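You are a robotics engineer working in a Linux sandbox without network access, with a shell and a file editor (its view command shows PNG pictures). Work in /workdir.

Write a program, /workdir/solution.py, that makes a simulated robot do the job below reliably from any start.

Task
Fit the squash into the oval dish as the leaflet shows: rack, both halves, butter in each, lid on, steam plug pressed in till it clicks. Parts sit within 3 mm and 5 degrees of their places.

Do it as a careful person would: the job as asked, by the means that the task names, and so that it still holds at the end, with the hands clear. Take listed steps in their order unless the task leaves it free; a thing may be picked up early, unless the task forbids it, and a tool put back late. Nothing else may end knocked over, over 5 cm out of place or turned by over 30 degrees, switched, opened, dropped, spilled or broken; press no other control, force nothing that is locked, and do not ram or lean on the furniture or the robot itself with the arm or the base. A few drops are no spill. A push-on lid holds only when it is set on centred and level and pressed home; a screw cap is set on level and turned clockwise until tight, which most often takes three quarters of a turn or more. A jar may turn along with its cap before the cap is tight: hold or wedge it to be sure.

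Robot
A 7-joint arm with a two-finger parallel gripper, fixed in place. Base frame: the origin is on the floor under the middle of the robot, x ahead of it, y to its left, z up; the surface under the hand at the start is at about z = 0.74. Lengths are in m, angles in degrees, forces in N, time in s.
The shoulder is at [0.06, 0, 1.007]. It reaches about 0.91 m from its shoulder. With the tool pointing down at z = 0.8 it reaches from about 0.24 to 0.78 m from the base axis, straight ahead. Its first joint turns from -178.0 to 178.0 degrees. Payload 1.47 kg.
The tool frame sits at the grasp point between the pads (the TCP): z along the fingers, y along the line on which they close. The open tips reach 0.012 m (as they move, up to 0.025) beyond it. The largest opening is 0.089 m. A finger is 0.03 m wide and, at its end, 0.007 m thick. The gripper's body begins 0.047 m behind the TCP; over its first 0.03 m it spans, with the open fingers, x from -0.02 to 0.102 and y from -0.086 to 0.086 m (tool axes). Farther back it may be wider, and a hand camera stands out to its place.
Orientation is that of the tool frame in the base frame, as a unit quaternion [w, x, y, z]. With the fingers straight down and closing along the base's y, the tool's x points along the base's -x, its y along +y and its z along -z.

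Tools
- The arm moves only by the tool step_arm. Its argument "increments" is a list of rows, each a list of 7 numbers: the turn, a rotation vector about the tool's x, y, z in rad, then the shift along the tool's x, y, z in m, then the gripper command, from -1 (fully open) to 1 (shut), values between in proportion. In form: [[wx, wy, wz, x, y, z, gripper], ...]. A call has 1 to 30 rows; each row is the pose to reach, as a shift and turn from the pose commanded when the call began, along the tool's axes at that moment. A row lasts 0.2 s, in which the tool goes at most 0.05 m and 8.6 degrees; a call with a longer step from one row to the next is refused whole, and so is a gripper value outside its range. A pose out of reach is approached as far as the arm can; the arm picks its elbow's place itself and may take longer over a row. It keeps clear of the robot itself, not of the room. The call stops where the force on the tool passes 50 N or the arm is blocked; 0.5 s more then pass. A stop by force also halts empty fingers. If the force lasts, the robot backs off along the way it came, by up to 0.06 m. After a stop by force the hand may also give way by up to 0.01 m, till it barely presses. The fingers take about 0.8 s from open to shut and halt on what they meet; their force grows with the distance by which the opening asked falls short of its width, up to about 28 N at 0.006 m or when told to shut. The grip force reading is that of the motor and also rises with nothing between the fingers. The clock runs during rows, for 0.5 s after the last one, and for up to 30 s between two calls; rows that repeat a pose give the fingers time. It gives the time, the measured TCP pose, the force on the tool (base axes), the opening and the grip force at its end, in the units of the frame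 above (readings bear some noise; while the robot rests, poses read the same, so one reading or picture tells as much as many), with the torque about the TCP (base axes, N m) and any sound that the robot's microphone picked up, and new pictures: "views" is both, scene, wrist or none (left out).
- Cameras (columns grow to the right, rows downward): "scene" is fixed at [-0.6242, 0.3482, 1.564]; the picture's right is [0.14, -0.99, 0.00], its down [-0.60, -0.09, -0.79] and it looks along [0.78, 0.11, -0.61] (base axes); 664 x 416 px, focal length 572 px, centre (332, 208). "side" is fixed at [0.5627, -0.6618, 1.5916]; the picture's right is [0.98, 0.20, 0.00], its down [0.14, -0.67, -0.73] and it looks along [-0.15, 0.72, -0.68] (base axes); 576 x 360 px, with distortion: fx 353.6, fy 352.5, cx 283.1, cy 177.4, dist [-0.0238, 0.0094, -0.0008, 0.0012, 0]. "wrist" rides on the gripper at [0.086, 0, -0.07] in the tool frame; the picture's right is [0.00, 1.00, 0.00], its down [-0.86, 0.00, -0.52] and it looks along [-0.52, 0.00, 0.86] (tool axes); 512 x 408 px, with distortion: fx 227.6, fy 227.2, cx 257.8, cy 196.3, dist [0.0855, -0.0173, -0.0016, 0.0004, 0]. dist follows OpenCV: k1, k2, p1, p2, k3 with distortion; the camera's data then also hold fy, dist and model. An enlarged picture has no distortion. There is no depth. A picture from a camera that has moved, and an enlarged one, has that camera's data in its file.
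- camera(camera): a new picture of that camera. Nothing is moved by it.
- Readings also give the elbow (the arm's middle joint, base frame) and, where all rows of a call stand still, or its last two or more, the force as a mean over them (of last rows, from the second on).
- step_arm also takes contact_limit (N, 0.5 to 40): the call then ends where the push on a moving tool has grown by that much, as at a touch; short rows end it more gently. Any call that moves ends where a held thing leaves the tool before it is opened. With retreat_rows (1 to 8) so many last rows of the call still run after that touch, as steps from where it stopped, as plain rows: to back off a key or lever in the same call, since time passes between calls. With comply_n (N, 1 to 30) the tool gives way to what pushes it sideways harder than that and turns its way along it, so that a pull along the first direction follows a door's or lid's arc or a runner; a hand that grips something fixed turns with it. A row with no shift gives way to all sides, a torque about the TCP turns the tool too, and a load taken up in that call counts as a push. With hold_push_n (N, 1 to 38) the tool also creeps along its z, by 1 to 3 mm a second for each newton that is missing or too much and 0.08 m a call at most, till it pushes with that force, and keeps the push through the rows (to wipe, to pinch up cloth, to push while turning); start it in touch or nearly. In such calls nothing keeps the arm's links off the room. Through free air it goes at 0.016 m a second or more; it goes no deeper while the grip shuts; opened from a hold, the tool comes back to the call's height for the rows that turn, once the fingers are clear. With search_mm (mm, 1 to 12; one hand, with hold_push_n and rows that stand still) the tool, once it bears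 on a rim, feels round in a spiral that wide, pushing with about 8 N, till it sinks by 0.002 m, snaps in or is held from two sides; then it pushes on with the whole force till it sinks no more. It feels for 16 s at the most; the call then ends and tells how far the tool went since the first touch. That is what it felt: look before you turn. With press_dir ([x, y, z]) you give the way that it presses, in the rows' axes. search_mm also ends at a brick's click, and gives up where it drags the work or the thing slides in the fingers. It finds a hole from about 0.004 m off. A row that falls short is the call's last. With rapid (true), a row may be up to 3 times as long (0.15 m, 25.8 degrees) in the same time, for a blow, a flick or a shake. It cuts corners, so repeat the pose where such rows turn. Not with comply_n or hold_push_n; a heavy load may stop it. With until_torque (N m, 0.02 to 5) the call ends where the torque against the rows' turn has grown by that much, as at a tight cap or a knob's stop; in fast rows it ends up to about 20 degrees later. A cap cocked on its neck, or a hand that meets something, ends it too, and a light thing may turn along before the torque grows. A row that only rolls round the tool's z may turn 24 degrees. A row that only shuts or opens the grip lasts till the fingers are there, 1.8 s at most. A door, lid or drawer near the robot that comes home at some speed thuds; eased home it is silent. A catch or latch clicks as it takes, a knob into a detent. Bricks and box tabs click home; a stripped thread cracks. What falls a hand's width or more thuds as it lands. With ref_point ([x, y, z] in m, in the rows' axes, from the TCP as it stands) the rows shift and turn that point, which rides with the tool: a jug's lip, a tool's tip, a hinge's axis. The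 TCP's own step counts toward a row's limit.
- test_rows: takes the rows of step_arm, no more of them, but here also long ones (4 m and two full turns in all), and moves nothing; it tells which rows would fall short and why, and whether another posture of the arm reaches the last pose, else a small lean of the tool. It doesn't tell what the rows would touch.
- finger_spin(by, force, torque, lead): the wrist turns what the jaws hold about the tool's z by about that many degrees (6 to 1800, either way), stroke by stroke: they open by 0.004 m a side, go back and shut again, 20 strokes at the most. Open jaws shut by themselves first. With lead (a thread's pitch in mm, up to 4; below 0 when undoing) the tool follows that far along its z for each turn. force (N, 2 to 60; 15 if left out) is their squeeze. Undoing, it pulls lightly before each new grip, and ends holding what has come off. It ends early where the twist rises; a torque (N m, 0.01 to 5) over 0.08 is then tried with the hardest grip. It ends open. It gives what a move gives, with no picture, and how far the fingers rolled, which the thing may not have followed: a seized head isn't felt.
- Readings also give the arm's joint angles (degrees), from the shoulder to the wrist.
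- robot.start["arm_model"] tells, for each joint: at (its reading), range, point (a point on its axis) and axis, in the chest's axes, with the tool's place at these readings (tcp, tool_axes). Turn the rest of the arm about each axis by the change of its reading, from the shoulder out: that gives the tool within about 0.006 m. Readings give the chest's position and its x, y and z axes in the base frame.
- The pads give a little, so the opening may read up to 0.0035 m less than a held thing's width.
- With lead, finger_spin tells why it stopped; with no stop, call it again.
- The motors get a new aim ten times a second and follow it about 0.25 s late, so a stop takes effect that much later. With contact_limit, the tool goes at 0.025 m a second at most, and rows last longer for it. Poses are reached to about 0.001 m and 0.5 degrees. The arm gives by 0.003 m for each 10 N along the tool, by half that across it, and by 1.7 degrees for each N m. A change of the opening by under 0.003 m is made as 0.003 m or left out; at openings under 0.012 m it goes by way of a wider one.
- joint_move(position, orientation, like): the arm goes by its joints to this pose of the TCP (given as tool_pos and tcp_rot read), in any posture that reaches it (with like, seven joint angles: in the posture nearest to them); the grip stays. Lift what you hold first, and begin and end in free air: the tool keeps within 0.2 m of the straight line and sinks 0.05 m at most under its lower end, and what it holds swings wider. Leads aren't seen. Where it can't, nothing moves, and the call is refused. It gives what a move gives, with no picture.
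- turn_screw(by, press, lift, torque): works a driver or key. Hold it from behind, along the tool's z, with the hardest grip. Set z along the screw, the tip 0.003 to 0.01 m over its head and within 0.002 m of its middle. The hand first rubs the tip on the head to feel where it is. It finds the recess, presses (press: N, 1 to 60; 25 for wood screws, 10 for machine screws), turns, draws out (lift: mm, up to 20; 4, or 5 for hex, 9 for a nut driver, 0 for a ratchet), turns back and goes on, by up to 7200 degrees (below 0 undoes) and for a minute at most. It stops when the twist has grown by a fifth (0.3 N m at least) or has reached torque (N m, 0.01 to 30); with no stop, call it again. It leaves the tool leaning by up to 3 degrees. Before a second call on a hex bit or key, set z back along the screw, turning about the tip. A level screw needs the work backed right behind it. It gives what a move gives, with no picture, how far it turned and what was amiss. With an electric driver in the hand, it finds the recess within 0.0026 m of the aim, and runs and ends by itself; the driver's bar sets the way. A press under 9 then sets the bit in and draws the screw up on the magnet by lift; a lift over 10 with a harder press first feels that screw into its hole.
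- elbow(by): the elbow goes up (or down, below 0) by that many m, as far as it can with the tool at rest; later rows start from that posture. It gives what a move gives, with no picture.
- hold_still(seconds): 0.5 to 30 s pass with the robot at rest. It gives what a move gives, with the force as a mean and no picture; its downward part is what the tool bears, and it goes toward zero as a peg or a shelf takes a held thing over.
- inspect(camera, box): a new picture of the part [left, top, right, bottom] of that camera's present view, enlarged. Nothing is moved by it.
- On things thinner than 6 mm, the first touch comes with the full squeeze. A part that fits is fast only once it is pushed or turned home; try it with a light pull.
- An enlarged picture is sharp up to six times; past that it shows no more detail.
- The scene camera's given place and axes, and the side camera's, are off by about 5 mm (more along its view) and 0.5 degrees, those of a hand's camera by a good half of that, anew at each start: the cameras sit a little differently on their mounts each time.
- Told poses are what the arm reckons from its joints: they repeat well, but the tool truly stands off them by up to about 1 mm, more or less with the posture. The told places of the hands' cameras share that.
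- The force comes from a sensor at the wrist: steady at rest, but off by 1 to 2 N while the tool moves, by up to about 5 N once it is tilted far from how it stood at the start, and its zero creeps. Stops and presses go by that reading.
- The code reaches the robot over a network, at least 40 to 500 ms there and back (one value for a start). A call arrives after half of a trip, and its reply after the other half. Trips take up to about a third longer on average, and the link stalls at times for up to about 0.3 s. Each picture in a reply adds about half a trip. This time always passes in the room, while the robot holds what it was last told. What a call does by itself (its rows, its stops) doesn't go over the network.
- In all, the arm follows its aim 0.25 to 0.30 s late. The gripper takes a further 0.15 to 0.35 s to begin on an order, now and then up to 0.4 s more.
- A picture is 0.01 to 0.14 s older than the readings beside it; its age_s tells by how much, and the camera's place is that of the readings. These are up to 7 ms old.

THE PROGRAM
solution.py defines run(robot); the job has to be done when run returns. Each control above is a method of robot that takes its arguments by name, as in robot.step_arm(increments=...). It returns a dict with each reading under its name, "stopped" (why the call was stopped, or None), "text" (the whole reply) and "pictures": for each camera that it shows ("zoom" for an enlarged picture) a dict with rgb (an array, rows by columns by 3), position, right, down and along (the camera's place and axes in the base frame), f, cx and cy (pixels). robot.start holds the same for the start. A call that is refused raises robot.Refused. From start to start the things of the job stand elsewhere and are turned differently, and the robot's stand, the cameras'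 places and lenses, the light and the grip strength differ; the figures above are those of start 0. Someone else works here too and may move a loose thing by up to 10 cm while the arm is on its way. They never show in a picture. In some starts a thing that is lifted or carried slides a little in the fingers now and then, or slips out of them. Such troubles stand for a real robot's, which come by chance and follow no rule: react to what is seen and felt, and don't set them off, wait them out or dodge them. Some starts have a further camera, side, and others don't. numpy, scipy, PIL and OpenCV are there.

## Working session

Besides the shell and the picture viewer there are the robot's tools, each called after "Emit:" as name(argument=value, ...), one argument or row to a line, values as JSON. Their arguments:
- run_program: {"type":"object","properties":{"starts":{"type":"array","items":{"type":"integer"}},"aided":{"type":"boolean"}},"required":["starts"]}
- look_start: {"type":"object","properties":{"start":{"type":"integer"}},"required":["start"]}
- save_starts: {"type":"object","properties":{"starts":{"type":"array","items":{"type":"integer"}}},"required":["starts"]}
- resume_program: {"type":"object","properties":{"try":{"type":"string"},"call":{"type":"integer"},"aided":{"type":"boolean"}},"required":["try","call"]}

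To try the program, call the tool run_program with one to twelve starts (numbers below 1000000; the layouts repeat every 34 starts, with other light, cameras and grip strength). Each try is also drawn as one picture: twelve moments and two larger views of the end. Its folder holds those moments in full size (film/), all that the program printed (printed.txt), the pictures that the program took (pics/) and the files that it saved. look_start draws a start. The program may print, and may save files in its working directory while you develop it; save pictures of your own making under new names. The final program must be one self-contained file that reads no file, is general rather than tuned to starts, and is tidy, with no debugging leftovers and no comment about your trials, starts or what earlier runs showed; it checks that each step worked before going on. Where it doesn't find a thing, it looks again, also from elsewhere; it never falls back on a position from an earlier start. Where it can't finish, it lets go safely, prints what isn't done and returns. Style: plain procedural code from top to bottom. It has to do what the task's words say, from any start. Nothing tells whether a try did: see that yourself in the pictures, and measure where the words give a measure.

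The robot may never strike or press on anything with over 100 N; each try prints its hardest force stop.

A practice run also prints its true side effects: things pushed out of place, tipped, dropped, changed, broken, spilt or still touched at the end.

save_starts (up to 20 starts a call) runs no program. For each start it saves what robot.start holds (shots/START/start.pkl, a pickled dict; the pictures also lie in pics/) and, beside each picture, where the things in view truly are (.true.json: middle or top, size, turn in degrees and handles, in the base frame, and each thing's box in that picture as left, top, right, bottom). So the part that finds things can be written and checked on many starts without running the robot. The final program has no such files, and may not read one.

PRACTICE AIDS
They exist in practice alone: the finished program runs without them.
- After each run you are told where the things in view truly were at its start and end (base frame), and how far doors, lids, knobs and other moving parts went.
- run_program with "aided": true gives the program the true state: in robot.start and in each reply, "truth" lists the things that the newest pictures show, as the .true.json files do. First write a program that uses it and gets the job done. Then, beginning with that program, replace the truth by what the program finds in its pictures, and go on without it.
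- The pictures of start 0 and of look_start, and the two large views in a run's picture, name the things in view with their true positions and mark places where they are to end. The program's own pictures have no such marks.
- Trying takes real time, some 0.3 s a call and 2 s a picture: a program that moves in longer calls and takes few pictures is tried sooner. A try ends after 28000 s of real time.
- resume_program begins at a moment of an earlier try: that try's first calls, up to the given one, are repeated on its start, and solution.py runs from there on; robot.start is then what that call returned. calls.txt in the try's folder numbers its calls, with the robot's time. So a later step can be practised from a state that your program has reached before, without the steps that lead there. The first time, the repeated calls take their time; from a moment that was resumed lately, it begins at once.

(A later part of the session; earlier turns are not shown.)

```bash
cd /workdir && ls && wc -l src/*.py && cat src/s1_shapes.py
```

```text
build.sh
dev
pics
runs
shots
solution.py
src
start0
   23 src/e1.py
   46 src/e2.py
   10 src/e3.py
    9 src/e4.py
  292 src/s1_shapes.py
  315 src/s2_vision.py
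  286 src/s3_motion.py
  327 src/s4_job.py
   73 src/x_base.py
   72 src/x_log.py
 1453 total
"""Fit the squash into the oval dish: rack, both halves, butter in each, lid, steam plug.

Every part is found by matching its known shape in the hand camera's pictures. It is measured
again between the open fingers, in the hand and after it is let go, and is handled anew where
it is not in its place. Poses are 4 x 4 matrices in the base frame; lengths are in m, angles
in degrees.
"""
import cv2
import numpy as np
from scipy.ndimage import gaussian_filter1d
from scipy.optimize import least_squares
from scipy.spatial.transform import Rotation

TABLE = 0.74
SHOULDER = np.array([0.06, 0.0, 1.007])
UP = np.array([0.0, 0.0, 1.0])
WIDE_OPEN = 0.089

# The parts in the leaflet's order, and where each belongs in the dish's frame.
RING_OFFSET = 0.062
PLACES = {"rack": (0, 0, 0.006),
          "half 1": (RING_OFFSET, 0, 0.018), "half 2": (-RING_OFFSET, 0, 0.018),
          "butter 1": (RING_OFFSET, 0, 0.038), "butter 2": (-RING_OFFSET, 0, 0.038),
          "lid": (0, 0, 0.067), "plug": (0, 0, 0.128)}
PLUG_DROP = 0.0065              # the plug is let go this high, with its stem in the hole
CLOSE, FAIR = 0.0018, 0.0027    # how near its place a part should be seen, and has to be
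ATTEMPTS = 8

# Where the table is searched from: bearing off its middle, radius, distance and the hand's roll.
LOOKOUTS = [[(side, 0.58, 0.42, 0) for side in (32, 0, -32)],
            [(side, 0.36, 0.3, 0) for side in (-55, -20, 15, 50)],
            [(side, 0.72, 0.33, 0) for side in (60, 36, 12, -12, -36, -60)],
            [(side, 0.5, 0.36, roll) for roll in (60, -60) for side in (-roll / 2, 0, roll / 2)]]


# ---------------------------------------------------------------- poses

def shift(x=0.0, y=0.0, z=0.0):
    pose = np.eye(4)
    pose[:3, 3] = x, y, z
    return pose


def turn(x=0.0, y=0.0, z=0.0):
    """The turn by a rotation vector."""
    pose = np.eye(4)
    pose[:3, :3] = cv2.Rodrigues(np.radians([x, y, z], dtype=float))[0]
    return pose


def turn_vector(pose):
    return Rotation.from_matrix(pose[:3, :3]).as_rotvec(degrees=True)


def moved_to(pose, point):
    return shift(*(point - pose[:3, 3])) @ pose


def nudged(pose, change):
    """The pose shifted by change[:3] and turned on the spot by change[3:], in base axes."""
    return moved_to(turn(*change[3:]) @ pose, pose[:3, 3] + change[:3])


def apply(pose, points):
    return np.asarray(points) @ pose[:3, :3].T + pose[:3, 3]


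def between(first, second):
    """The second pose in the frame of the first."""
    return np.linalg.solve(first, second)


def distance(first, second):
    return np.linalg.norm(first[:3, 3] - second[:3, 3])


def angle(first, second):
    return np.linalg.norm(turn_vector(between(first, second)))


def swing(start, end):
    """The rotation vector of the least turn from one unit direction to another."""
    axis = np.cross(start, end)
    length = np.linalg.norm(axis)
    return axis / max(length, 1e-9) * np.degrees(np.arctan2(length, start @ end))


def tilt(pose, axis=UP):
    return np.degrees(np.arccos(np.clip(pose[:3, 2] @ axis, -1, 1)))


def tipped_like(goal, pose):
    """The pose brought to the goal's place and z axis, without any spin about that axis."""
    return moved_to(turn(*swing(pose[:3, 2], goal[:3, 2])) @ pose, goal[:3, 3])


def wrap(degrees):
    return (degrees + 180) % 360 - 180


def bearing(point):
    return np.degrees(np.arctan2(point[1] - SHOULDER[1], point[0] - SHOULDER[0]))


def outward(point):
    return turn(z=bearing(point))[:3, 0]


def on_table(degrees, radius):
    return np.append(SHOULDER[:2] + radius * turn(z=degrees)[:2, 0], TABLE)


def pointing_down(heading):
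    """Fingers straight down, with the camera's side of the hand toward the heading."""
    return turn(z=heading) @ turn(x=180)


# ---------------------------------------------------------------- the parts

def oval(a, b, z, count=120, power=2.6):
    """Points round a superellipse that is given in mm."""
    around = np.arange(count) * 2 * np.pi / count
    x, y = np.cos(around), np.sin(around)
    scale = (abs(x) ** power + abs(y) ** power) ** (-1 / power)
    return np.column_stack([a * scale * x, b * scale * y, np.full(count, z)]) / 1000


def lathe(profile, count=60):
    """Points on a round body whose profile is given as (radius, height) in mm."""
    return np.vstack([oval(r, r, z, count, 2) for r, z in profile])


def lattice(xs, ys, zs):
    return np.stack(np.meshgrid(xs, ys, zs), -1).reshape(-1, 3)


def on_leaflet(across, up):
    """Points on the leaflet's sloping face; across runs from -1 to 1, up from 0 to 1."""
    return lattice(across, up, [0]) @ np.array([[0.21, 0, 0], [0, 0.193, 0.265], [0, 0, 0]])


BOWL = [(19, 0), (27.5, 5), (34, 10), (38.5, 15), (42, 20), (44.8, 25), (47, 30), (50, 40),
        (51.1, 48.5), (49.7, 50)]
HOLLOW = [(35, 49), (33, 40), (30, 30), (22, 21), (10, 20)]
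BUTTER = [(12.7, 0), (14, 1.3), (14, 16.7), (12.7, 18)]
KNOB = [(18, 48.5), (20, 50.5), (20, 58.5), (18, 60.5)]
NECK = [(12, 35), (12, 48.5)]
STAND = [(20, 0), (20, 13), (19, 14)]
PLUG_HEAD = [(11, 0), (11, 13), (9, 15)]
PLUG_STEM = [(4.5, -12), (6, -10.5), (6, 0)]
RACK_HOLES = np.array([apply(shift(x, 0, 0.011) @ turn(z=around), [radius, 0, 0])
                       for x in (-RING_OFFSET, RING_OFFSET)
                       for radius, first, step in ((0.016, 0, 60), (0.047, 18, 36))
                       for around in range(first, 360, step)])

# A part's frame lies at the middle of its foot, the plug's under its head.
#   hulls: convex bodies whose outline is fitted     body: points that the hand keeps clear of
#   colour, shine: hue, saturation and value ranges  level: the height of its widest outline
#   size: half its length                            rests: the ways it can lie on a surface
PARTS = {
    "dish": dict(
        hulls=[oval(143, 91, 74)],
        body=np.vstack([oval(129 + z / 12 + wall, 77 + z / 12 + wall, z, 160)
                        for z in (14, 34, 54, 64, 74) for wall in (0, 8)]),
        level=0.074, size=0.143, round=False, rests=[shift()],
        colour=[((-60, 300), (0, 0.19), (0.45, 1))]),
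    "rack": dict(
        hulls=[np.vstack([oval(125.3, 73.3, 7), oval(125.3, 73.3, 11)])],
        body=np.vstack([oval(125, 73, 0), oval(125, 73, 11), oval(80, 40, 17),
                        lattice([-4, 4], [-15, -5, 5, 15], [30, 45, 60]) / 1000]),
        level=0.011, size=0.125, round=False, rests=[shift()],
        colour=[((80, 165), (0.14, 1), (0.06, 1))]),
    "half": dict(
        hulls=[lathe(BOWL)], body=lathe(BOWL[::2] + HOLLOW, 40),
        level=0.046, size=0.051, round=True, rests=[shift()],
        colour=[((27, 70), (0.36, 1), (0.16, 1))], shine=[((27, 70), (0.08, 1), (0.8, 1))]),
    "butter": dict(
        hulls=[lathe(BUTTER)], body=lathe(BUTTER, 16), level=0.009, size=0.015, round=True,
        rests=[shift(), shift(z=0.014) @ turn(y=-90)],
        colour=[((43, 85), (0.07, 0.46), (0.25, 1))], shine=[((-60, 300), (0, 0.1), (0.8, 1))]),
    "lid": dict(
        hulls=[lathe(KNOB), lathe(NECK)],
        body=np.vstack([oval(132, 80, 0), lathe(KNOB, 20)]
                       + [oval(143 * s, 91 * s, 10 + 24 * np.sqrt(1 - s * s), 80)
                          for s in (0.2, 0.4, 0.55, 0.7, 0.8, 0.9, 1)]),
        level=0.055, size=0.021, round=False, rests=[shift()],
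        colour=[((-60, 300), (0, 0.24), (0, 0.45)), ((140, 300), (0, 0.6), (0, 0.22))]),
    "plug": dict(
        hulls=[lathe(PLUG_HEAD), lathe(PLUG_STEM)], body=lathe(PLUG_HEAD + PLUG_STEM, 12),
        level=0.003, size=0.015, round=True,
        rests=[shift(z=0.011) @ turn(y=-90), shift(z=0.015) @ turn(y=180), shift()],
        colour=[((-25, 13), (0.42, 1), (0.08, 1))]),
    "stand": dict(
        hulls=[lathe(STAND)], body=lathe(STAND + [(10, 14)], 30),
        level=0.01, size=0.02, round=True, rests=[shift()],
        colour=[((15, 50), (0.25, 0.8), (0.2, 1))]),
    "leaflet": dict(
        body=on_leaflet(np.linspace(-1.03, 1.03, 36), np.linspace(0, 1.03, 28))),
}
TABLE_COLOUR = [((195, 230), (0.2, 0.75), (0.12, 1))]
PAPER_COLOUR = [((-60, 300), (0, 0.18), (0.12, 1))]


def kind(name):
    return name.split()[0]


def part(name):
    return PARTS[kind(name)]


def middle(name, pose):
    return apply(pose, UP * part(name)["level"])


def likest(name, goal, pose):
    """Of the poses that equal the goal by the part's symmetry, the nearest to the pose."""
    if part(name)["round"]:
        return tipped_like(goal, pose)
    return min(goal, goal @ turn(z=180), key=lambda other: angle(other, pose))


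def squared(name, pose):
    """A round part's pose spun about its axis: x up where it lies, x ahead where it stands."""
    if not part(name)["round"]:
        return pose
    x, y, _ = pose[2, :3] if 40 < tilt(pose) < 140 else pose[0, :3]
    return pose @ turn(z=np.degrees(np.arctan2(y, x)))


# ---------------------------------------------------------------- the hand and the arm

def tip_reach(gap):
    """How far the finger tips stand out beyond the TCP; they swing on 55 mm links."""
    return np.sqrt(0.055 ** 2 - (gap / 2 - 0.009) ** 2) - 0.0301


def hand_boxes(gap):
    """Low and high corners of boxes round half of the hand (y > 0), in the tool frame."""
    side, tip = gap / 2, tip_reach(gap)
    return np.array([
        [[-0.015, side, tip - 0.009], [0.015, side + 0.007, tip]],              # finger tip
        [[-0.016, side, tip - 0.045], [0.016, side + 0.012, tip - 0.009]],      # finger
        [[-0.016, side, tip - 0.075], [0.016, side + 0.022, tip - 0.043]],      # knuckle
        [[-0.008, side, -0.070], [0.008, side + 0.037, tip - 0.047]],           # link
        [[-0.008, side, -0.085], [0.008, 0.056 + 0.72 * side, tip - 0.057]],    # link's bend
        [[-0.028, 0, -0.070], [0.028, 0.053, -0.045]],                          # palm
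        [[-0.034, 0, -0.100], [0.034, 0.054, -0.070]],                          # body
        [[-0.045, 0, -0.300], [0.045, 0.055, -0.100]],                          # flange
        [[-0.060, 0, -0.124], [0, 0.016, -0.080]],                              # socket
        [[0, 0, -0.125], [0.107, 0.018, -0.062]]])                              # camera


def arm_pose(model, joints):
    """The tool's pose at these joint angles, and each joint's axis and a point on it."""
    link, axes, points = shift(z=SHOULDER[2]), [], []
    for axis, point, change in zip(np.array(model["axis"]), np.array(model["point"]),
                                   joints - np.array(model["at"])):
        axes.append(link[:3, :3] @ axis)
        points.append(apply(link, point))
        link = link @ shift(*point) @ turn(*(axis * change)) @ shift(*-point)
    tool = shift(*model["tcp"])
    tool[:3, :3] = np.transpose(model["tool_axes"])
    return link @ tool, np.array(axes), np.array(points)


def lean_and_roll(tool):
    """The tool's lean from straight down, and its roll away from having the camera outward."""
    lean = swing(-UP, tool[:3, 2])
    upright = turn(*-lean) @ tool
    return lean, wrap(np.degrees(np.arctan2(upright[1, 0], upright[0, 0])) - bearing(tool[:3, 3]))


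def arm_joints(model, tool):
    """Elbow-up joint angles that reach the pose with some room to spare, or None."""
    tool = shift(*(0.01 * outward(tool[:3, 3]))) @ tool
    low, high = np.transpose(model["range"]) + [[10], [-10]]
    ease = np.array([1, 1, 0.1, 1, 1, 1, 1])
    joints = np.array([bearing(tool[:3, 3]), 10, 0, 100, 0, 70, -lean_and_roll(tool)[1]])
    for _ in range(30):
        now, axes, points = arm_pose(model, joints)
        miss = np.append(tool[:3, 3] - now[:3, 3],
                         0.3 * now[:3, :3] @ np.radians(turn_vector(between(now, tool))))
        if np.linalg.norm(miss) < 5e-4:
            return joints if abs(joints[2]) < 25 and abs(joints[6]) < 155 else None
        rates = np.hstack([np.cross(axes, now[:3, 3] - points), 0.3 * axes]).T
        step = np.degrees(ease * (rates.T @ np.linalg.solve(
            rates * ease @ rates.T + 1e-4 * np.eye(6), miss)))
        joints = np.clip(joints + step * min(1, 25 / abs(step).max()), low, high)
    return None
```

```bash
cd /workdir && cat src/s2_vision.py
```

```text
# ---------------------------------------------------------------- pictures

def camera_pose(picture):
    pose = shift(*picture["position"])
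    axes = np.column_stack([picture["right"], picture["down"], picture["along"]])
    pose[:3, :3] = Rotation.from_matrix(axes).as_matrix()
    return pose


def make_view(picture, correction):
    """A picture with its camera's corrected pose and a mask of what is hidden in it."""
    rgb = cv2.GaussianBlur(np.asarray(picture["rgb"], np.float32) / 255, (0, 0), 0.7)
    hsv = cv2.cvtColor(rgb, cv2.COLOR_RGB2HSV)
    hsv[..., 0] = (hsv[..., 0] + 60) % 360 - 60
    return dict(picture, rgb=rgb, hsv=hsv, pose=camera_pose(picture) @ correction,
                hidden=np.zeros(rgb.shape[:2], np.float32))


def project(view, points):
    """The pixels at which points show, and their depths."""
    local = (points - view["pose"][:3, 3]) @ view["pose"][:3, :3]
    depth = np.maximum(local[..., 2], 0.005)
    x, y = local[..., 0] / depth, local[..., 1] / depth
    k1, k2, p1, p2, _ = view.get("dist", np.zeros(5))
    r2 = np.minimum(x * x + y * y, 3)
    radial = 1 + k1 * r2 + k2 * r2 * r2 + 2 * p1 * y + 2 * p2 * x
    column = view["cx"] - 0.5 + view["f"] * (x * radial + p2 * r2)
    row = view["cy"] - 0.5 + view.get("fy", view["f"]) * (y * radial + p1 * r2)
    return np.stack([column, row], -1), depth


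def sample(image, pixels, outside=0.0):
    """An image's values at an array (rows, columns, 2) of pixels."""
    return cv2.remap(image, np.clip(pixels, -9, 9999).astype(np.float32), None, cv2.INTER_LINEAR,
                     borderValue=outside)


def coloured(view, colour):
    mask = np.zeros(view["hidden"].shape, np.float32)
    for ranges in colour:
        low, high = np.transpose(ranges)
        mask[cv2.inRange(view["hsv"], low - 1e-3, high + 1e-3) > 0] = 1
    return mask


def hide(view, points):
    """Mark the pixels that a convex body covers as hidden."""
    hull = cv2.convexHull(np.int32(np.clip(project(view, points)[0], -9999, 9999)))
    cv2.fillConvexPoly(view["hidden"], hull, 1)
    cv2.polylines(view["hidden"], [hull], True, 1, int(view["f"] / 60) + 1)


def hide_hand(view, tool, gap):
    for box in hand_boxes(gap)[:7]:
        for side in (-1, 1):
            hide(view, apply(tool, lattice(*box.T) * [1, side, 1]))


def evidence(view, colour):
    """1 where the picture has the colour, -1 where it has not and 0 where it is hidden."""
    return (2 * coloured(view, colour) - 1) * (1 - view["hidden"])


def plane_pixels(view, frame, cells, cell):
    """The pixels of a square grid in the frame's x-y plane, so many cells to each side."""
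    steps = np.arange(-cells, cells + 1) * cell
    pixels = project(view, apply(frame, lattice(steps, steps, [0])))[0]
    return pixels.reshape(len(steps), len(steps), 2)


# ---------------------------------------------------------------- finding parts in pictures

# How far a part may be from where it is expected: three shifts and three turns.
RESTING = [0.02, 0.02, 0.0001, 0.05, 0.05, 20]
LOOSE = [0.02, 0.02, 0.01, 4, 4, 20]
GRIPPED = [0.001, 0.001, 0.0001, 0.3, 0.3, 2]
HELD = [0.002, 0.001, 0.002, 1, 3, 2]
FITS = 0.55                     # the share of an outline that has to lie on edges
GLASS_SHOWS = 2.0               # how much the lid's true turn has to stand out


def footprint(name, lie, cell):
    """A template of the part from above: positive within its outline, negative round it."""
    cells = int(1.5 * part(name)["size"] / cell) + 2
    inside = np.zeros((2 * cells + 1, 2 * cells + 1), np.float32)
    for hull in part(name)["hulls"]:
        flat = ((hull - UP * part(name)["level"]) @ lie[:2, :3].T) / cell * 0.97 + cells
        cv2.fillConvexPoly(inside, cv2.convexHull(np.int32(np.round(flat * 16))), 1, shift=4)
    band = cv2.dilate(inside, cv2.getStructuringElement(cv2.MORPH_ELLIPSE, (9, 9))) - inside
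    return (inside / inside.sum() - band / band.sum()) / 2


def guesses(view, name, near, radius):
    """Rough poses at which the part's colour has its footprint, on a level through near."""
    shape = part(name)
    cell = min(shape["size"] / 9, 0.006)
    cells = int((radius + 1.5 * shape["size"]) / cell)
    seen = evidence(view, shape["colour"])
    found = []
    for rest in shape["rests"]:
        plane = shift(*near) @ shift(z=middle(name, rest)[2])
        above = sample(seen, plane_pixels(view, plane, cells, cell))
        if 10 < tilt(rest) < 170:
            lies = [turn(z=yaw) @ rest for yaw in range(0, 360, 20)]
        elif name in ("dish", "rack"):
            lies = [turn(z=yaw) for yaw in range(0, 180, 10)]
        else:
            lies = [rest]
        scores = np.array([cv2.filter2D(above, -1, footprint(name, lie, cell),
                                        borderType=cv2.BORDER_CONSTANT) for lie in lies])
        best = scores.max(0)
        for _ in range(4):
            _, score, _, (column, row) = cv2.minMaxLoc(best)
            if score < 0.42:
                break
            point = apply(plane, [(column - cells) * cell, (row - cells) * cell, 0])
            lie = lies[scores[:, row, column].argmax()]
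            found.append(moved_to(lie, point - middle(name, lie)))
            cv2.circle(best, (column, row), int(1.3 * shape["size"] / cell), 0, -1)
    return found


def outline(view, name, pose, count=100):
    """Points of the part (in its frame) that make its outline, and their normals in the picture."""
    hulls = part(name)["hulls"]
    pixels = [project(view, apply(pose, hull))[0].astype(np.float32) for hull in hulls]
    points, normals = [], []
    for hull, own in zip(hulls, pixels):
        order = cv2.convexHull(own, returnPoints=False)[:, 0]
        order = np.append(order, order[0])
        sides = np.diff(own[order], axis=0)
        lengths = np.linalg.norm(sides, axis=1) + 1e-6
        place = np.interp((np.arange(count) + 0.5) / count * lengths.sum(),
                          np.append(0, lengths.cumsum()), np.arange(len(order)))
        side, share = place.astype(int), (place % 1)[:, None]
        on_hull = hull[order[side]] * (1 - share) + hull[order[side + 1]] * share
        free = np.ones(count, bool)
        for other in pixels:
            if other is not own:
                cover = cv2.convexHull(other)
                free &= [cv2.pointPolygonTest(cover, tuple(pixel), True) < -1
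                         for pixel in project(view, apply(pose, on_hull))[0]]
        points.append(on_hull[free])
        normals.append((sides[side, ::-1] * [1, -1] / lengths[side, None])[free])
    return np.vstack(points), np.vstack(normals)


def match_edges(view, mask, name, pose, span):
    """Look up to span to either side of the outline for the edge where the part's colour ends."""
    points, normals = outline(view, name, pose)
    pixels, depth = project(view, apply(pose, points))
    width = int(np.clip(span * view["f"] / np.median(depth), 2, 120))
    offsets = np.arange(-width - 4, width + 5)
    lines = pixels[:, None] + offsets[:, None] * normals[:, None]
    slope = np.linalg.norm(gaussian_filter1d(sample(view["rgb"], lines), 0.9, 1, order=1), axis=2)
    own = gaussian_filter1d(sample(mask, lines), 1.0, 1)
    hidden = gaussian_filter1d(sample(view["hidden"], lines, 1), 1.0, 1) > 0.03
    inner, outer = np.roll(own, 3, 1), np.roll(own, -3, 1)
    score = np.sqrt(slope) * (0.15 + inner * (1.2 - outer)) * np.exp(-0.5 * (offsets / width) ** 2)
    peak = (slope >= np.roll(slope, 1, 1)) & (slope >= np.roll(slope, -1, 1)) & (slope > 0.008)
    score *= peak & ~hidden & (abs(offsets) <= width)
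    visible = ~hidden[:, width + 4]
    rows = np.flatnonzero(visible & (score.max(1) > 0.025))
    best = score[rows].argmax(1)
    before, at, after = (slope[rows, best + step] for step in (-1, 0, 1))
    offset = offsets[best] + 0.5 * (after - before) / (2 * at - before - after + 1e-9)
    worth = np.where(inner[rows, best] > 0.4, 1, 0.6) / max(visible.sum(), 0.3 * len(points))
    return dict(view=view, points=points[rows], normals=normals[rows], worth=worth,
                pixels=pixels[rows] + offset[:, None] * normals[rows])


def edge_misses(edges, pose):
    """How far the matched edges lie from the outline at this pose, in m at the part."""
    pixels, depth = project(edges["view"], apply(pose, edges["points"]))
    return ((pixels - edges["pixels"]) * edges["normals"]).sum(1) * depth / edges["view"]["f"]


def fit(views, name, start, span, doubt, pivot=None):
    """Fit the part's outline to the pictures; gives the pose and the least share that fits.

    The edges may be up to span off. The doubt tells how far the part may have shifted along
    and turned about the pivot's axes; without a pivot these are the base's, at the part.
    """
    masks = [coloured(view, part(name)["colour"] + part(name).get("shine", [])) for view in views]
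    grain = max([0.0003] + [0.4 * distance(view["pose"], start) / view["f"] for view in views])
    if pivot is None:
        pivot = shift(*middle(name, start))
    riding = between(pivot, start)

    def posed(change):
        return pivot @ nudged(shift(), change * doubt) @ riding

    def misses(change):
        return np.concatenate([edge_misses(edges, posed(change)) for edges in matches])

    change = np.zeros(6)
    for width in (span, span, span / 2, span / 4, 3 * grain):
        matches = [match_edges(view, mask, name, posed(change), max(width, 3 * grain))
                   for view, mask in zip(views, masks)]
        if min(len(edges["points"]) for edges in matches) < 12:
            return start, 0.0
        for _ in range(4):
            miss = misses(change)
            rates = np.column_stack([misses(change + step) - miss for step in np.eye(6) / 1000])
            rates *= 1000
            weight = 0.2 / grain ** 2 / (1 + (miss / max(width / 2, 1.5 * grain)) ** 2) ** 2
            weight *= min(1, (3 * grain / width) ** 2)
            change -= np.linalg.solve(rates.T * weight @ rates + np.eye(6),
                                      rates.T * weight @ miss + change)
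    pose = posed(change)
    share = min((abs(edge_misses(edges, pose)) < 2.5 * grain) @ edges["worth"] for edges in matches)
    if name not in ("dish", "rack"):
        pose = tipped_like(pose, start)
    return pose, share


def fit_glass(view, pose, span):
    """Turn the lid about its knob until its rim and flange lie on lines in the picture.

    Gives the pose and how much that turn stands out from the other turns.
    """
    yaws = np.arange(-90, 90, 0.5)
    score = np.zeros(len(yaws))
    grey = view["rgb"].mean(2)
    for a, b, z in ((142, 90, 8), (129, 77, 0)):
        bands = np.array([oval(a + out, b + out, z, 240) for out in np.arange(-2.4, 2.5, 0.8)])
        for index, yaw in enumerate(yaws):
            pixels = project(view, apply(pose @ turn(z=yaw), bands))[0]
            shown = sample(view["hidden"], pixels, 1).max(0) == 0
            steps = np.clip(np.diff(sample(grey, pixels), axis=0), -0.02, 0.02) * shown
            lines = abs(gaussian_filter1d(steps, 5, 1, mode="wrap"))
            score[index] += lines.mean(0).sum() / max(shown.sum(), 60)
    score = gaussian_filter1d(score, 1.5, mode="wrap")
    best = (score * (abs(yaws) <= span)).argmax()
    return pose @ turn(z=yaws[best]), score[best] / (np.median(score) + 1e-9)


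def sightings(view, name, near, radius):
    """The poses within radius of near at which the picture shows the part, each with its share."""
    span = min(0.4 * part(name)["size"], 0.015)
    found = []
    for guess in guesses(view, name, near, radius):
        pose, share = fit([view], name, guess, span, LOOSE)
        if share > FITS and name == "lid":
            pose, contrast = fit_glass(view, pose, 90)
            share *= contrast > GLASS_SHOWS
        if share > FITS and TABLE - 0.04 < pose[2, 3] < TABLE + 0.17:
            found.append((pose, share))
    return found


def match_holes(view, rack):
    """Those of the rack's holes that show as dark spots: their places on it and their pixels."""
    cell, cells = 0.0004, 300
    plate = rack @ shift(z=RACK_HOLES[0, 2])
    pixels = plane_pixels(view, plate, cells, cell)
    green = np.uint8(255 * sample(view["rgb"][..., 1] * (1 - view["hidden"]), pixels))
    dark = np.uint8(green < 0.6 * cv2.medianBlur(green, 41))
    _, _, boxes, middles = cv2.connectedComponentsWithStats(dark)
    holes, spots = [], []
    for (_, _, width, height, area), spot in zip(boxes, (middles - cells) * cell):
        away = np.linalg.norm(RACK_HOLES[:, :2] - spot, axis=1)
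        if (18e-6 < area * cell ** 2 < 42e-6 and max(width, height) * cell < 0.0085
                and away.min() < 0.003):
            holes.append(RACK_HOLES[away.argmin()])
            spots.append(np.append(spot, 0))
    return np.reshape(holes, (-1, 3)), project(view, apply(plate, np.reshape(spots, (-1, 3))))[0]


def fit_mount(shots, rack):
    """The correction of the hand camera's pose with which all views of the rack's holes agree.

    Gives the correction, the rack's pose and the typical miss in pixels.
    """
    def poses(values):
        x, y, yaw = values[6:]
        return (nudged(shift(), values[:6] * [0.003, 0.003, 0.005, 0.3, 0.3, 0.3]),
                nudged(rack, np.array([0.01 * x, 0.01 * y, 0, 0, 0, 2 * yaw])))

    def misses(values):
        correction, pose = poses(values)
        return np.concatenate([0.7 * values] + [
            (project(dict(view, pose=camera_pose(view) @ correction), apply(pose, holes))[0]
             - spots).ravel() for view, holes, spots in shots])

    result = least_squares(misses, np.zeros(9), loss="soft_l1")
    return *poses(result.x), np.median(abs(result.fun[9:]))


def fit_leaflet(views, places, ahead):
    """The leaflet's pose: its face hides the table top, which shows before and beside it."""
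    face = np.vstack([on_leaflet(np.linspace(-0.95, 0.95, 10), [0.03, 0.12]),
                      on_leaflet([-0.95, -0.5, 0, 0.5, 0.95], [0.25, 0.4, 0.6, 0.9])])
    beside = np.vstack([lattice(np.linspace(-0.2, 0.2, 10), [-0.008, -0.03], [0]),
                        on_leaflet([-1.15, -1.05, 1.05, 1.15], [0.02, 0.08, 0.15, 0.25, 0.4])])
    points = np.vstack([face, beside])
    weights = np.append(np.full(len(face), -1 / len(face)), np.full(len(beside), 1 / len(beside)))
    maps = []
    for view in views:
        view = dict(view, hidden=view["hidden"].copy())
        for name, pose in places.items():
            hide(view, apply(pose, part(name)["body"]))
        maps.append(evidence(view, TABLE_COLOUR) - evidence(view, PAPER_COLOUR))
    best = shift(*on_table(ahead, 0.8)) @ turn(z=ahead - 90)
    for cells, cell, yaws in ((16, 0.02, range(-36, 37, 6)), (6, 0.004, range(-6, 7))):
        steps = np.arange(-cells, cells + 1) * cell
        places = lattice(steps, steps, [0])
        scores = np.array([
            sum(sample(seen, project(view, apply(best @ turn(z=yaw), points) + places[:, None])[0])
                @ weights for view, seen in zip(views, maps)) for yaw in yaws])
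        yaw, place = np.unravel_index(scores.argmax(), scores.shape)
        best = shift(*places[place]) @ best @ turn(z=yaws[yaw])
    return best
```

```bash
cd /workdir && cat src/s3_motion.py
```

```text
# ---------------------------------------------------------------- room for the hand

def obstacles(job, but=None):
    """Points on all the things whose places are known."""
    return np.vstack([UP * TABLE] + [apply(pose, part(name)["body"])
                                     for name, pose in job["places"].items() if name != but])


def clearance(tool, gap, points):
    """The least distance between the hand and the points."""
    local = apply(np.linalg.inv(tool), points)
    local[:, 1] = abs(local[:, 1])
    return min(np.linalg.norm(local - np.clip(local, *box), axis=1).min()
               for box in hand_boxes(gap))


def lowest_point(tool, gap):
    corners = np.vstack([lattice(*box.T) for box in hand_boxes(gap)])
    return apply(tool, np.vstack([corners, corners * [1, -1, 1]]))[:, 2].min()


def awkwardness(job, tool, gap, points):
    """How cramped the pose is for the hand and the arm; infinite where it can't be had."""
    if lowest_point(tool, gap) < TABLE + 0.001:
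        return np.inf
    room = min(clearance(shift(z=height) @ tool, gap, points) for height in (0.003, 0.03))
    joints = arm_joints(job["model"], tool) if room > 0.002 else None
    if joints is None:
        return np.inf
    wrist = arm_pose(job["model"], joints)[2][5:, None]
    room = min(room, np.linalg.norm(points - wrist, axis=2).min() - 0.085)
    bends = (joints[4:] - [0, 65, 0]) / [120, 90, 90]
    return 0.015 / room + bends @ bends if room > 0.002 else np.inf


def raised(job, tool):
    """The pose lifted until the hand and what it holds pass over the parts on the table."""
    lowest = lowest_point(tool, min(job["gap"], job["opening"]))
    if job["held"]:
        lowest = min(lowest, apply(tool @ job["in hand"], part(job["held"])["body"])[:, 2].min())
    tops = [apply(pose, part(name)["body"])[:, 2].max() for name, pose in job["places"].items()
            if name not in ("leaflet", job["held"])]
    return shift(z=max(0, max(tops + [TABLE + 0.074]) + 0.016 - lowest)) @ tool


# ---------------------------------------------------------------- moving

def take_readings(job, reply):
    w, x, y, z = reply["tcp_rot"]
    tool = shift(*reply["tool_pos"])
    tool[:3, :3] = Rotation.from_quat([x, y, z, w]).as_matrix()
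    job.update(tool=tool, gap=reply["finger_gap"], force=np.array(reply["force"]))
    job["heard"] += str(reply.get("heard") or "")


def follow(job, poses, **limits):
    """Send the tool through the poses; False where it was stopped or fell short."""
    for first in range(0, len(poses), 24):
        batch = poses[first:first + 24]
        steps = [between(job["tool"], pose) for pose in batch]
        rows = [[*np.radians(turn_vector(step)), *step[:3, 3], 1 - 2 * job["opening"] / WIDE_OPEN]
                for step in steps]
        reply = job["robot"].step_arm(increments=np.array(rows).tolist(), views="none", **limits)
        take_readings(job, reply)
        if (reply["stopped"] or distance(job["tool"], batch[-1]) > 0.008
                or angle(job["tool"], batch[-1]) > 2):
            return False
    return True


def line(start, end, step):
    """Poses along a straight line; the hand rolls the way that its last joint allows."""
    ends = []
    for tool in (start, end):
        lean, roll = lean_and_roll(tool)
        ends.append(np.array([*tool[:3, 3], *lean, bearing(tool[:3, 3]) + roll]))
    turning = np.linalg.norm(ends[1][3:6] - ends[0][3:6]) + abs(ends[1][6] - ends[0][6])
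    count = int(max(distance(start, end) / step, turning / 6)) + 1
    return [shift(*values[:3]) @ turn(*values[3:6]) @ pointing_down(values[6])
            for values in np.linspace(*ends, count + 1)[1:]]


def slide(job, tool, step=0.005, limit=5):
    """Go straight to the pose, gently; False at a touch."""
    return follow(job, line(job["tool"], tool, step) + [tool], contact_limit=limit)


def rise(job):
    above = raised(job, job["tool"])
    return distance(above, job["tool"]) < 0.002 or follow(job, line(job["tool"], above, 0.012))


def travel(job, tool):
    """Go up, then over everything to the pose, or to the lowest free place above it."""
    if not rise(job):
        return False
    end = raised(job, tool)
    if distance(end, job["tool"]) < 0.001 and angle(end, job["tool"]) < 0.5:
        return True
    return follow(job, [raised(job, pose) for pose in line(job["tool"], end, 0.025)] + [end])


def set_opening(job, opening):
    if opening != job["opening"]:
        job["opening"] = opening
        follow(job, [job["tool"]] * 3)


def take_posture(job):
    """Rise over the leaflet, then bring the elbow up and the camera to the hand's far side."""
    follow(job, line(job["tool"], shift(z=max(0, 1.1 - job["tool"][2, 3])) @ job["tool"], 0.025))
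    tool = shift(*on_table(job["ahead"], 0.42)) @ shift(z=0.36) @ pointing_down(job["ahead"])
    x, y, z, w = Rotation.from_matrix(tool[:3, :3]).as_quat().tolist()
    try:
        take_readings(job, job["robot"].joint_move(
            position=tool[:3, 3].tolist(), orientation=[w, x, y, z],
            like=arm_joints(job["model"], tool).tolist()))
    except job["robot"].Refused:
        travel(job, tool)


# ---------------------------------------------------------------- looking

def look(job, at=None):
    """A view from the hand camera; where points are given, it is enlarged round them."""
    lens = dict(job["lens"], pose=job["tool"] @ job["camera"] @ job["correction"])
    box = None
    if at is not None:
        pixels = project(lens, at)[0]
        half = np.maximum(0.5 * np.ptp(pixels, axis=0) + 16, [50, 40])
        centre = (pixels.min(0) + pixels.max(0)) / 2
        box = np.clip([centre - half, centre + half], 0, lens["rgb"].shape[1::-1]).astype(int)
    if box is None or min(box[1] - box[0]) < 50 or max(box[1] - box[0]) > 300:
        picture = job["robot"].camera(camera="wrist")["pictures"]["wrist"]
    else:
        picture = job["robot"].inspect(camera="wrist", box=box.ravel().tolist())["pictures"]["zoom"]
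    view = make_view(picture, job["correction"])
    hide_hand(view, job["tool"], job["gap"])
    return view


def look_at(job, name, pose):
    return look(job, apply(pose, np.vstack(part(name)["hulls"])))


def go_to_see(job, point, away, roll=0, lean=25):
    """Bring the open hand's camera over the point, or as nearly over it as the arm can."""
    sight = job["camera"][:3, 3] + away * turn(y=-25)[:3, 2]
    points = obstacles(job)
    for leaning in sorted(range(-25, 66, 10), key=lambda other: abs(other - lean)):
        tool = raised(job, shift(*point) @ turn(z=bearing(point)) @ turn(y=-leaning)
                      @ pointing_down(roll) @ shift(*-sight))
        if awkwardness(job, tool, WIDE_OPEN, points) < 4:
            rise(job)
            set_opening(job, WIDE_OPEN)
            return travel(job, tool)
    return False


def place_for(job, name):
    """Where the part belongs; butter goes halfway toward the middle of its half."""
    goal = job["places"]["dish"] @ shift(*PLACES[name])
    if kind(name) == "butter":
        half = job["places"].get(name.replace("butter", "half"), goal)
        goal[:2, 3] += np.clip((half - goal)[:2, 3] / 2, -0.0015, 0.0015)
    return goal


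def in_dish(job, pose):
    x, y, _ = between(job["places"].get("dish", shift()), pose)[:3, 3]
    return np.hypot(x / 0.14, y / 0.09) < 1


def rested(job, name, pose, eye):
    """The poses at rest, on the table, the saucer or in the dish, that look like this from eye."""
    rest = min(part(name)["rests"], key=lambda other: abs(tilt(other) - tilt(pose)))
    axis = pose[:3, 2] * [1, 1, 0] if 10 < tilt(rest) < 170 else rest[:3, 2]
    level = turn(*swing(pose[:3, 2], axis / np.linalg.norm(axis))) @ pose
    floors = [0, 0.004] if kind(name) == "butter" else [0]
    if name in PLACES and in_dish(job, pose):
        floors = [PLACES[name][2]]
    sight = middle(name, pose) - eye
    scales = [(TABLE + floor + middle(name, rest)[2] - eye[2]) / sight[2] for floor in floors]
    return [shift(*(eye + scale * sight - middle(name, level))) @ level
            for scale in scales if abs(scale - 1) < 0.12]


def measure(job, views, name, start, span):
    """Fit the part freely and as at rest, which is preferred; gives the pose and its share."""
    free, free_share = fit(views, name, start, span, LOOSE)
    results = [fit(views, name, resting, 0.002, RESTING) for pose in (free, start)
               for resting in rested(job, name, pose, views[0]["pose"][:3, 3])]
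    pose, share = max(results, default=(free, free_share),
                      key=lambda result: result[1] - 5 * abs(result[0] - free)[2, 3])
    return (pose, share) if share > max(FITS, free_share - 0.25) else (free, free_share)


def notice(job, sights, name, radius):
    """Note the part's place if it shows in a view, within radius of the point looked at there."""
    found = []
    for view, point in sights:
        view = dict(view, hidden=view["hidden"].copy())
        if "leaflet" in job["places"]:
            hide(view, apply(job["places"]["leaflet"], on_leaflet([-1, 1], [0.04, 1])))
        for floor in {0, PLACES.get(name, (0, 0, 0))[2]}:
            near = np.append(point[:2], TABLE + floor)
            found += [(view, *sighting) for sighting in sightings(view, name, near, radius)]
    taken = [pose for other, pose in job["places"].items()
             if other != name and (kind(other) == kind(name) or name == "stand")]
    found.sort(key=lambda sighting: distance(sighting[0]["pose"], sighting[1]) - sighting[2])
    for view, pose, _ in found:
        pose = measure(job, [view], name, pose, 0.003)[0]
        if all(np.linalg.norm((pose - other)[:2, 3]) > 1.5 * part(name)["size"] for other in taken):
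            job["places"][name] = pose
            return True
    return False


def survey(job, names):
    """Look over the table from more and more places until these parts are found."""
    places = job["places"]
    for lookouts in LOOKOUTS:
        sights = []
        for side, radius, away, roll in lookouts:
            point = on_table(job["ahead"] + side, radius)
            if go_to_see(job, point, away, roll):
                sights.append((look(job), point))
        for name in [name for name in names if name not in places]:
            if name != "leaflet":
                notice(job, sights, name, 0.33)
            elif "dish" in places:
                places[name] = fit_leaflet([view for view, _ in sights], places, job["ahead"])
        if all(name in places for name in names if name != "stand"):
            return True
    return False


def locate(job, name):
    """Measure the part from above, and search for it if it is gone; gives the view, or None."""
    places = job["places"]
    for _ in range(4):
        if name not in places and not survey(job, [name]):
            return None
        last = places[name]
        point = middle(name, last)
        go_to_see(job, point, 0.26)
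        view = look_at(job, name, last)
        pose, share = measure(job, [view], name, last, 0.005)
        if share > FITS and name == "lid" and not in_dish(job, pose):
            pose, contrast = fit_glass(look(job), pose, 90)
            share *= contrast > GLASS_SHOWS
        if share > FITS:
            places[name] = pose
            return view
        if not notice(job, [(look(job), point)], name, 0.2):
            del places[name]
    return None


def calibrate(job):
    """Find how the hand camera really sits, from views of the rack's holes."""
    shots = []
    for roll, lean, away in [(70, 5, 0.2), (0, 45, 0.17), (-70, 5, 0.2), (0, 5, 0.26)] * 3:
        last = job["places"]["rack"]
        if not go_to_see(job, middle("rack", last), away, roll, lean):
            continue
        view = look(job)
        if not notice(job, [(view, last[:3, 3])], "rack", 0.13):
            if locate(job, "rack") is None:
                return False
            shots = []
            continue
        rack = job["places"]["rack"] = likest("rack", job["places"]["rack"], last)
        if distance(rack, last) > 0.02:
            shots = []
        holes, spots = match_holes(view, fit([view], "rack", rack, 0.003, LOOSE)[0])
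        if len(holes) >= 10:
            shots = shots[-3:] + [(view, holes, spots)]
        if len(shots) == 4:
            correction, rack, miss = fit_mount(shots, tipped_like(shift(*rack[:2, 3], TABLE), rack))
            if miss < 0.4:
                job["correction"], job["places"]["rack"] = correction, rack
                return True
    return False
```

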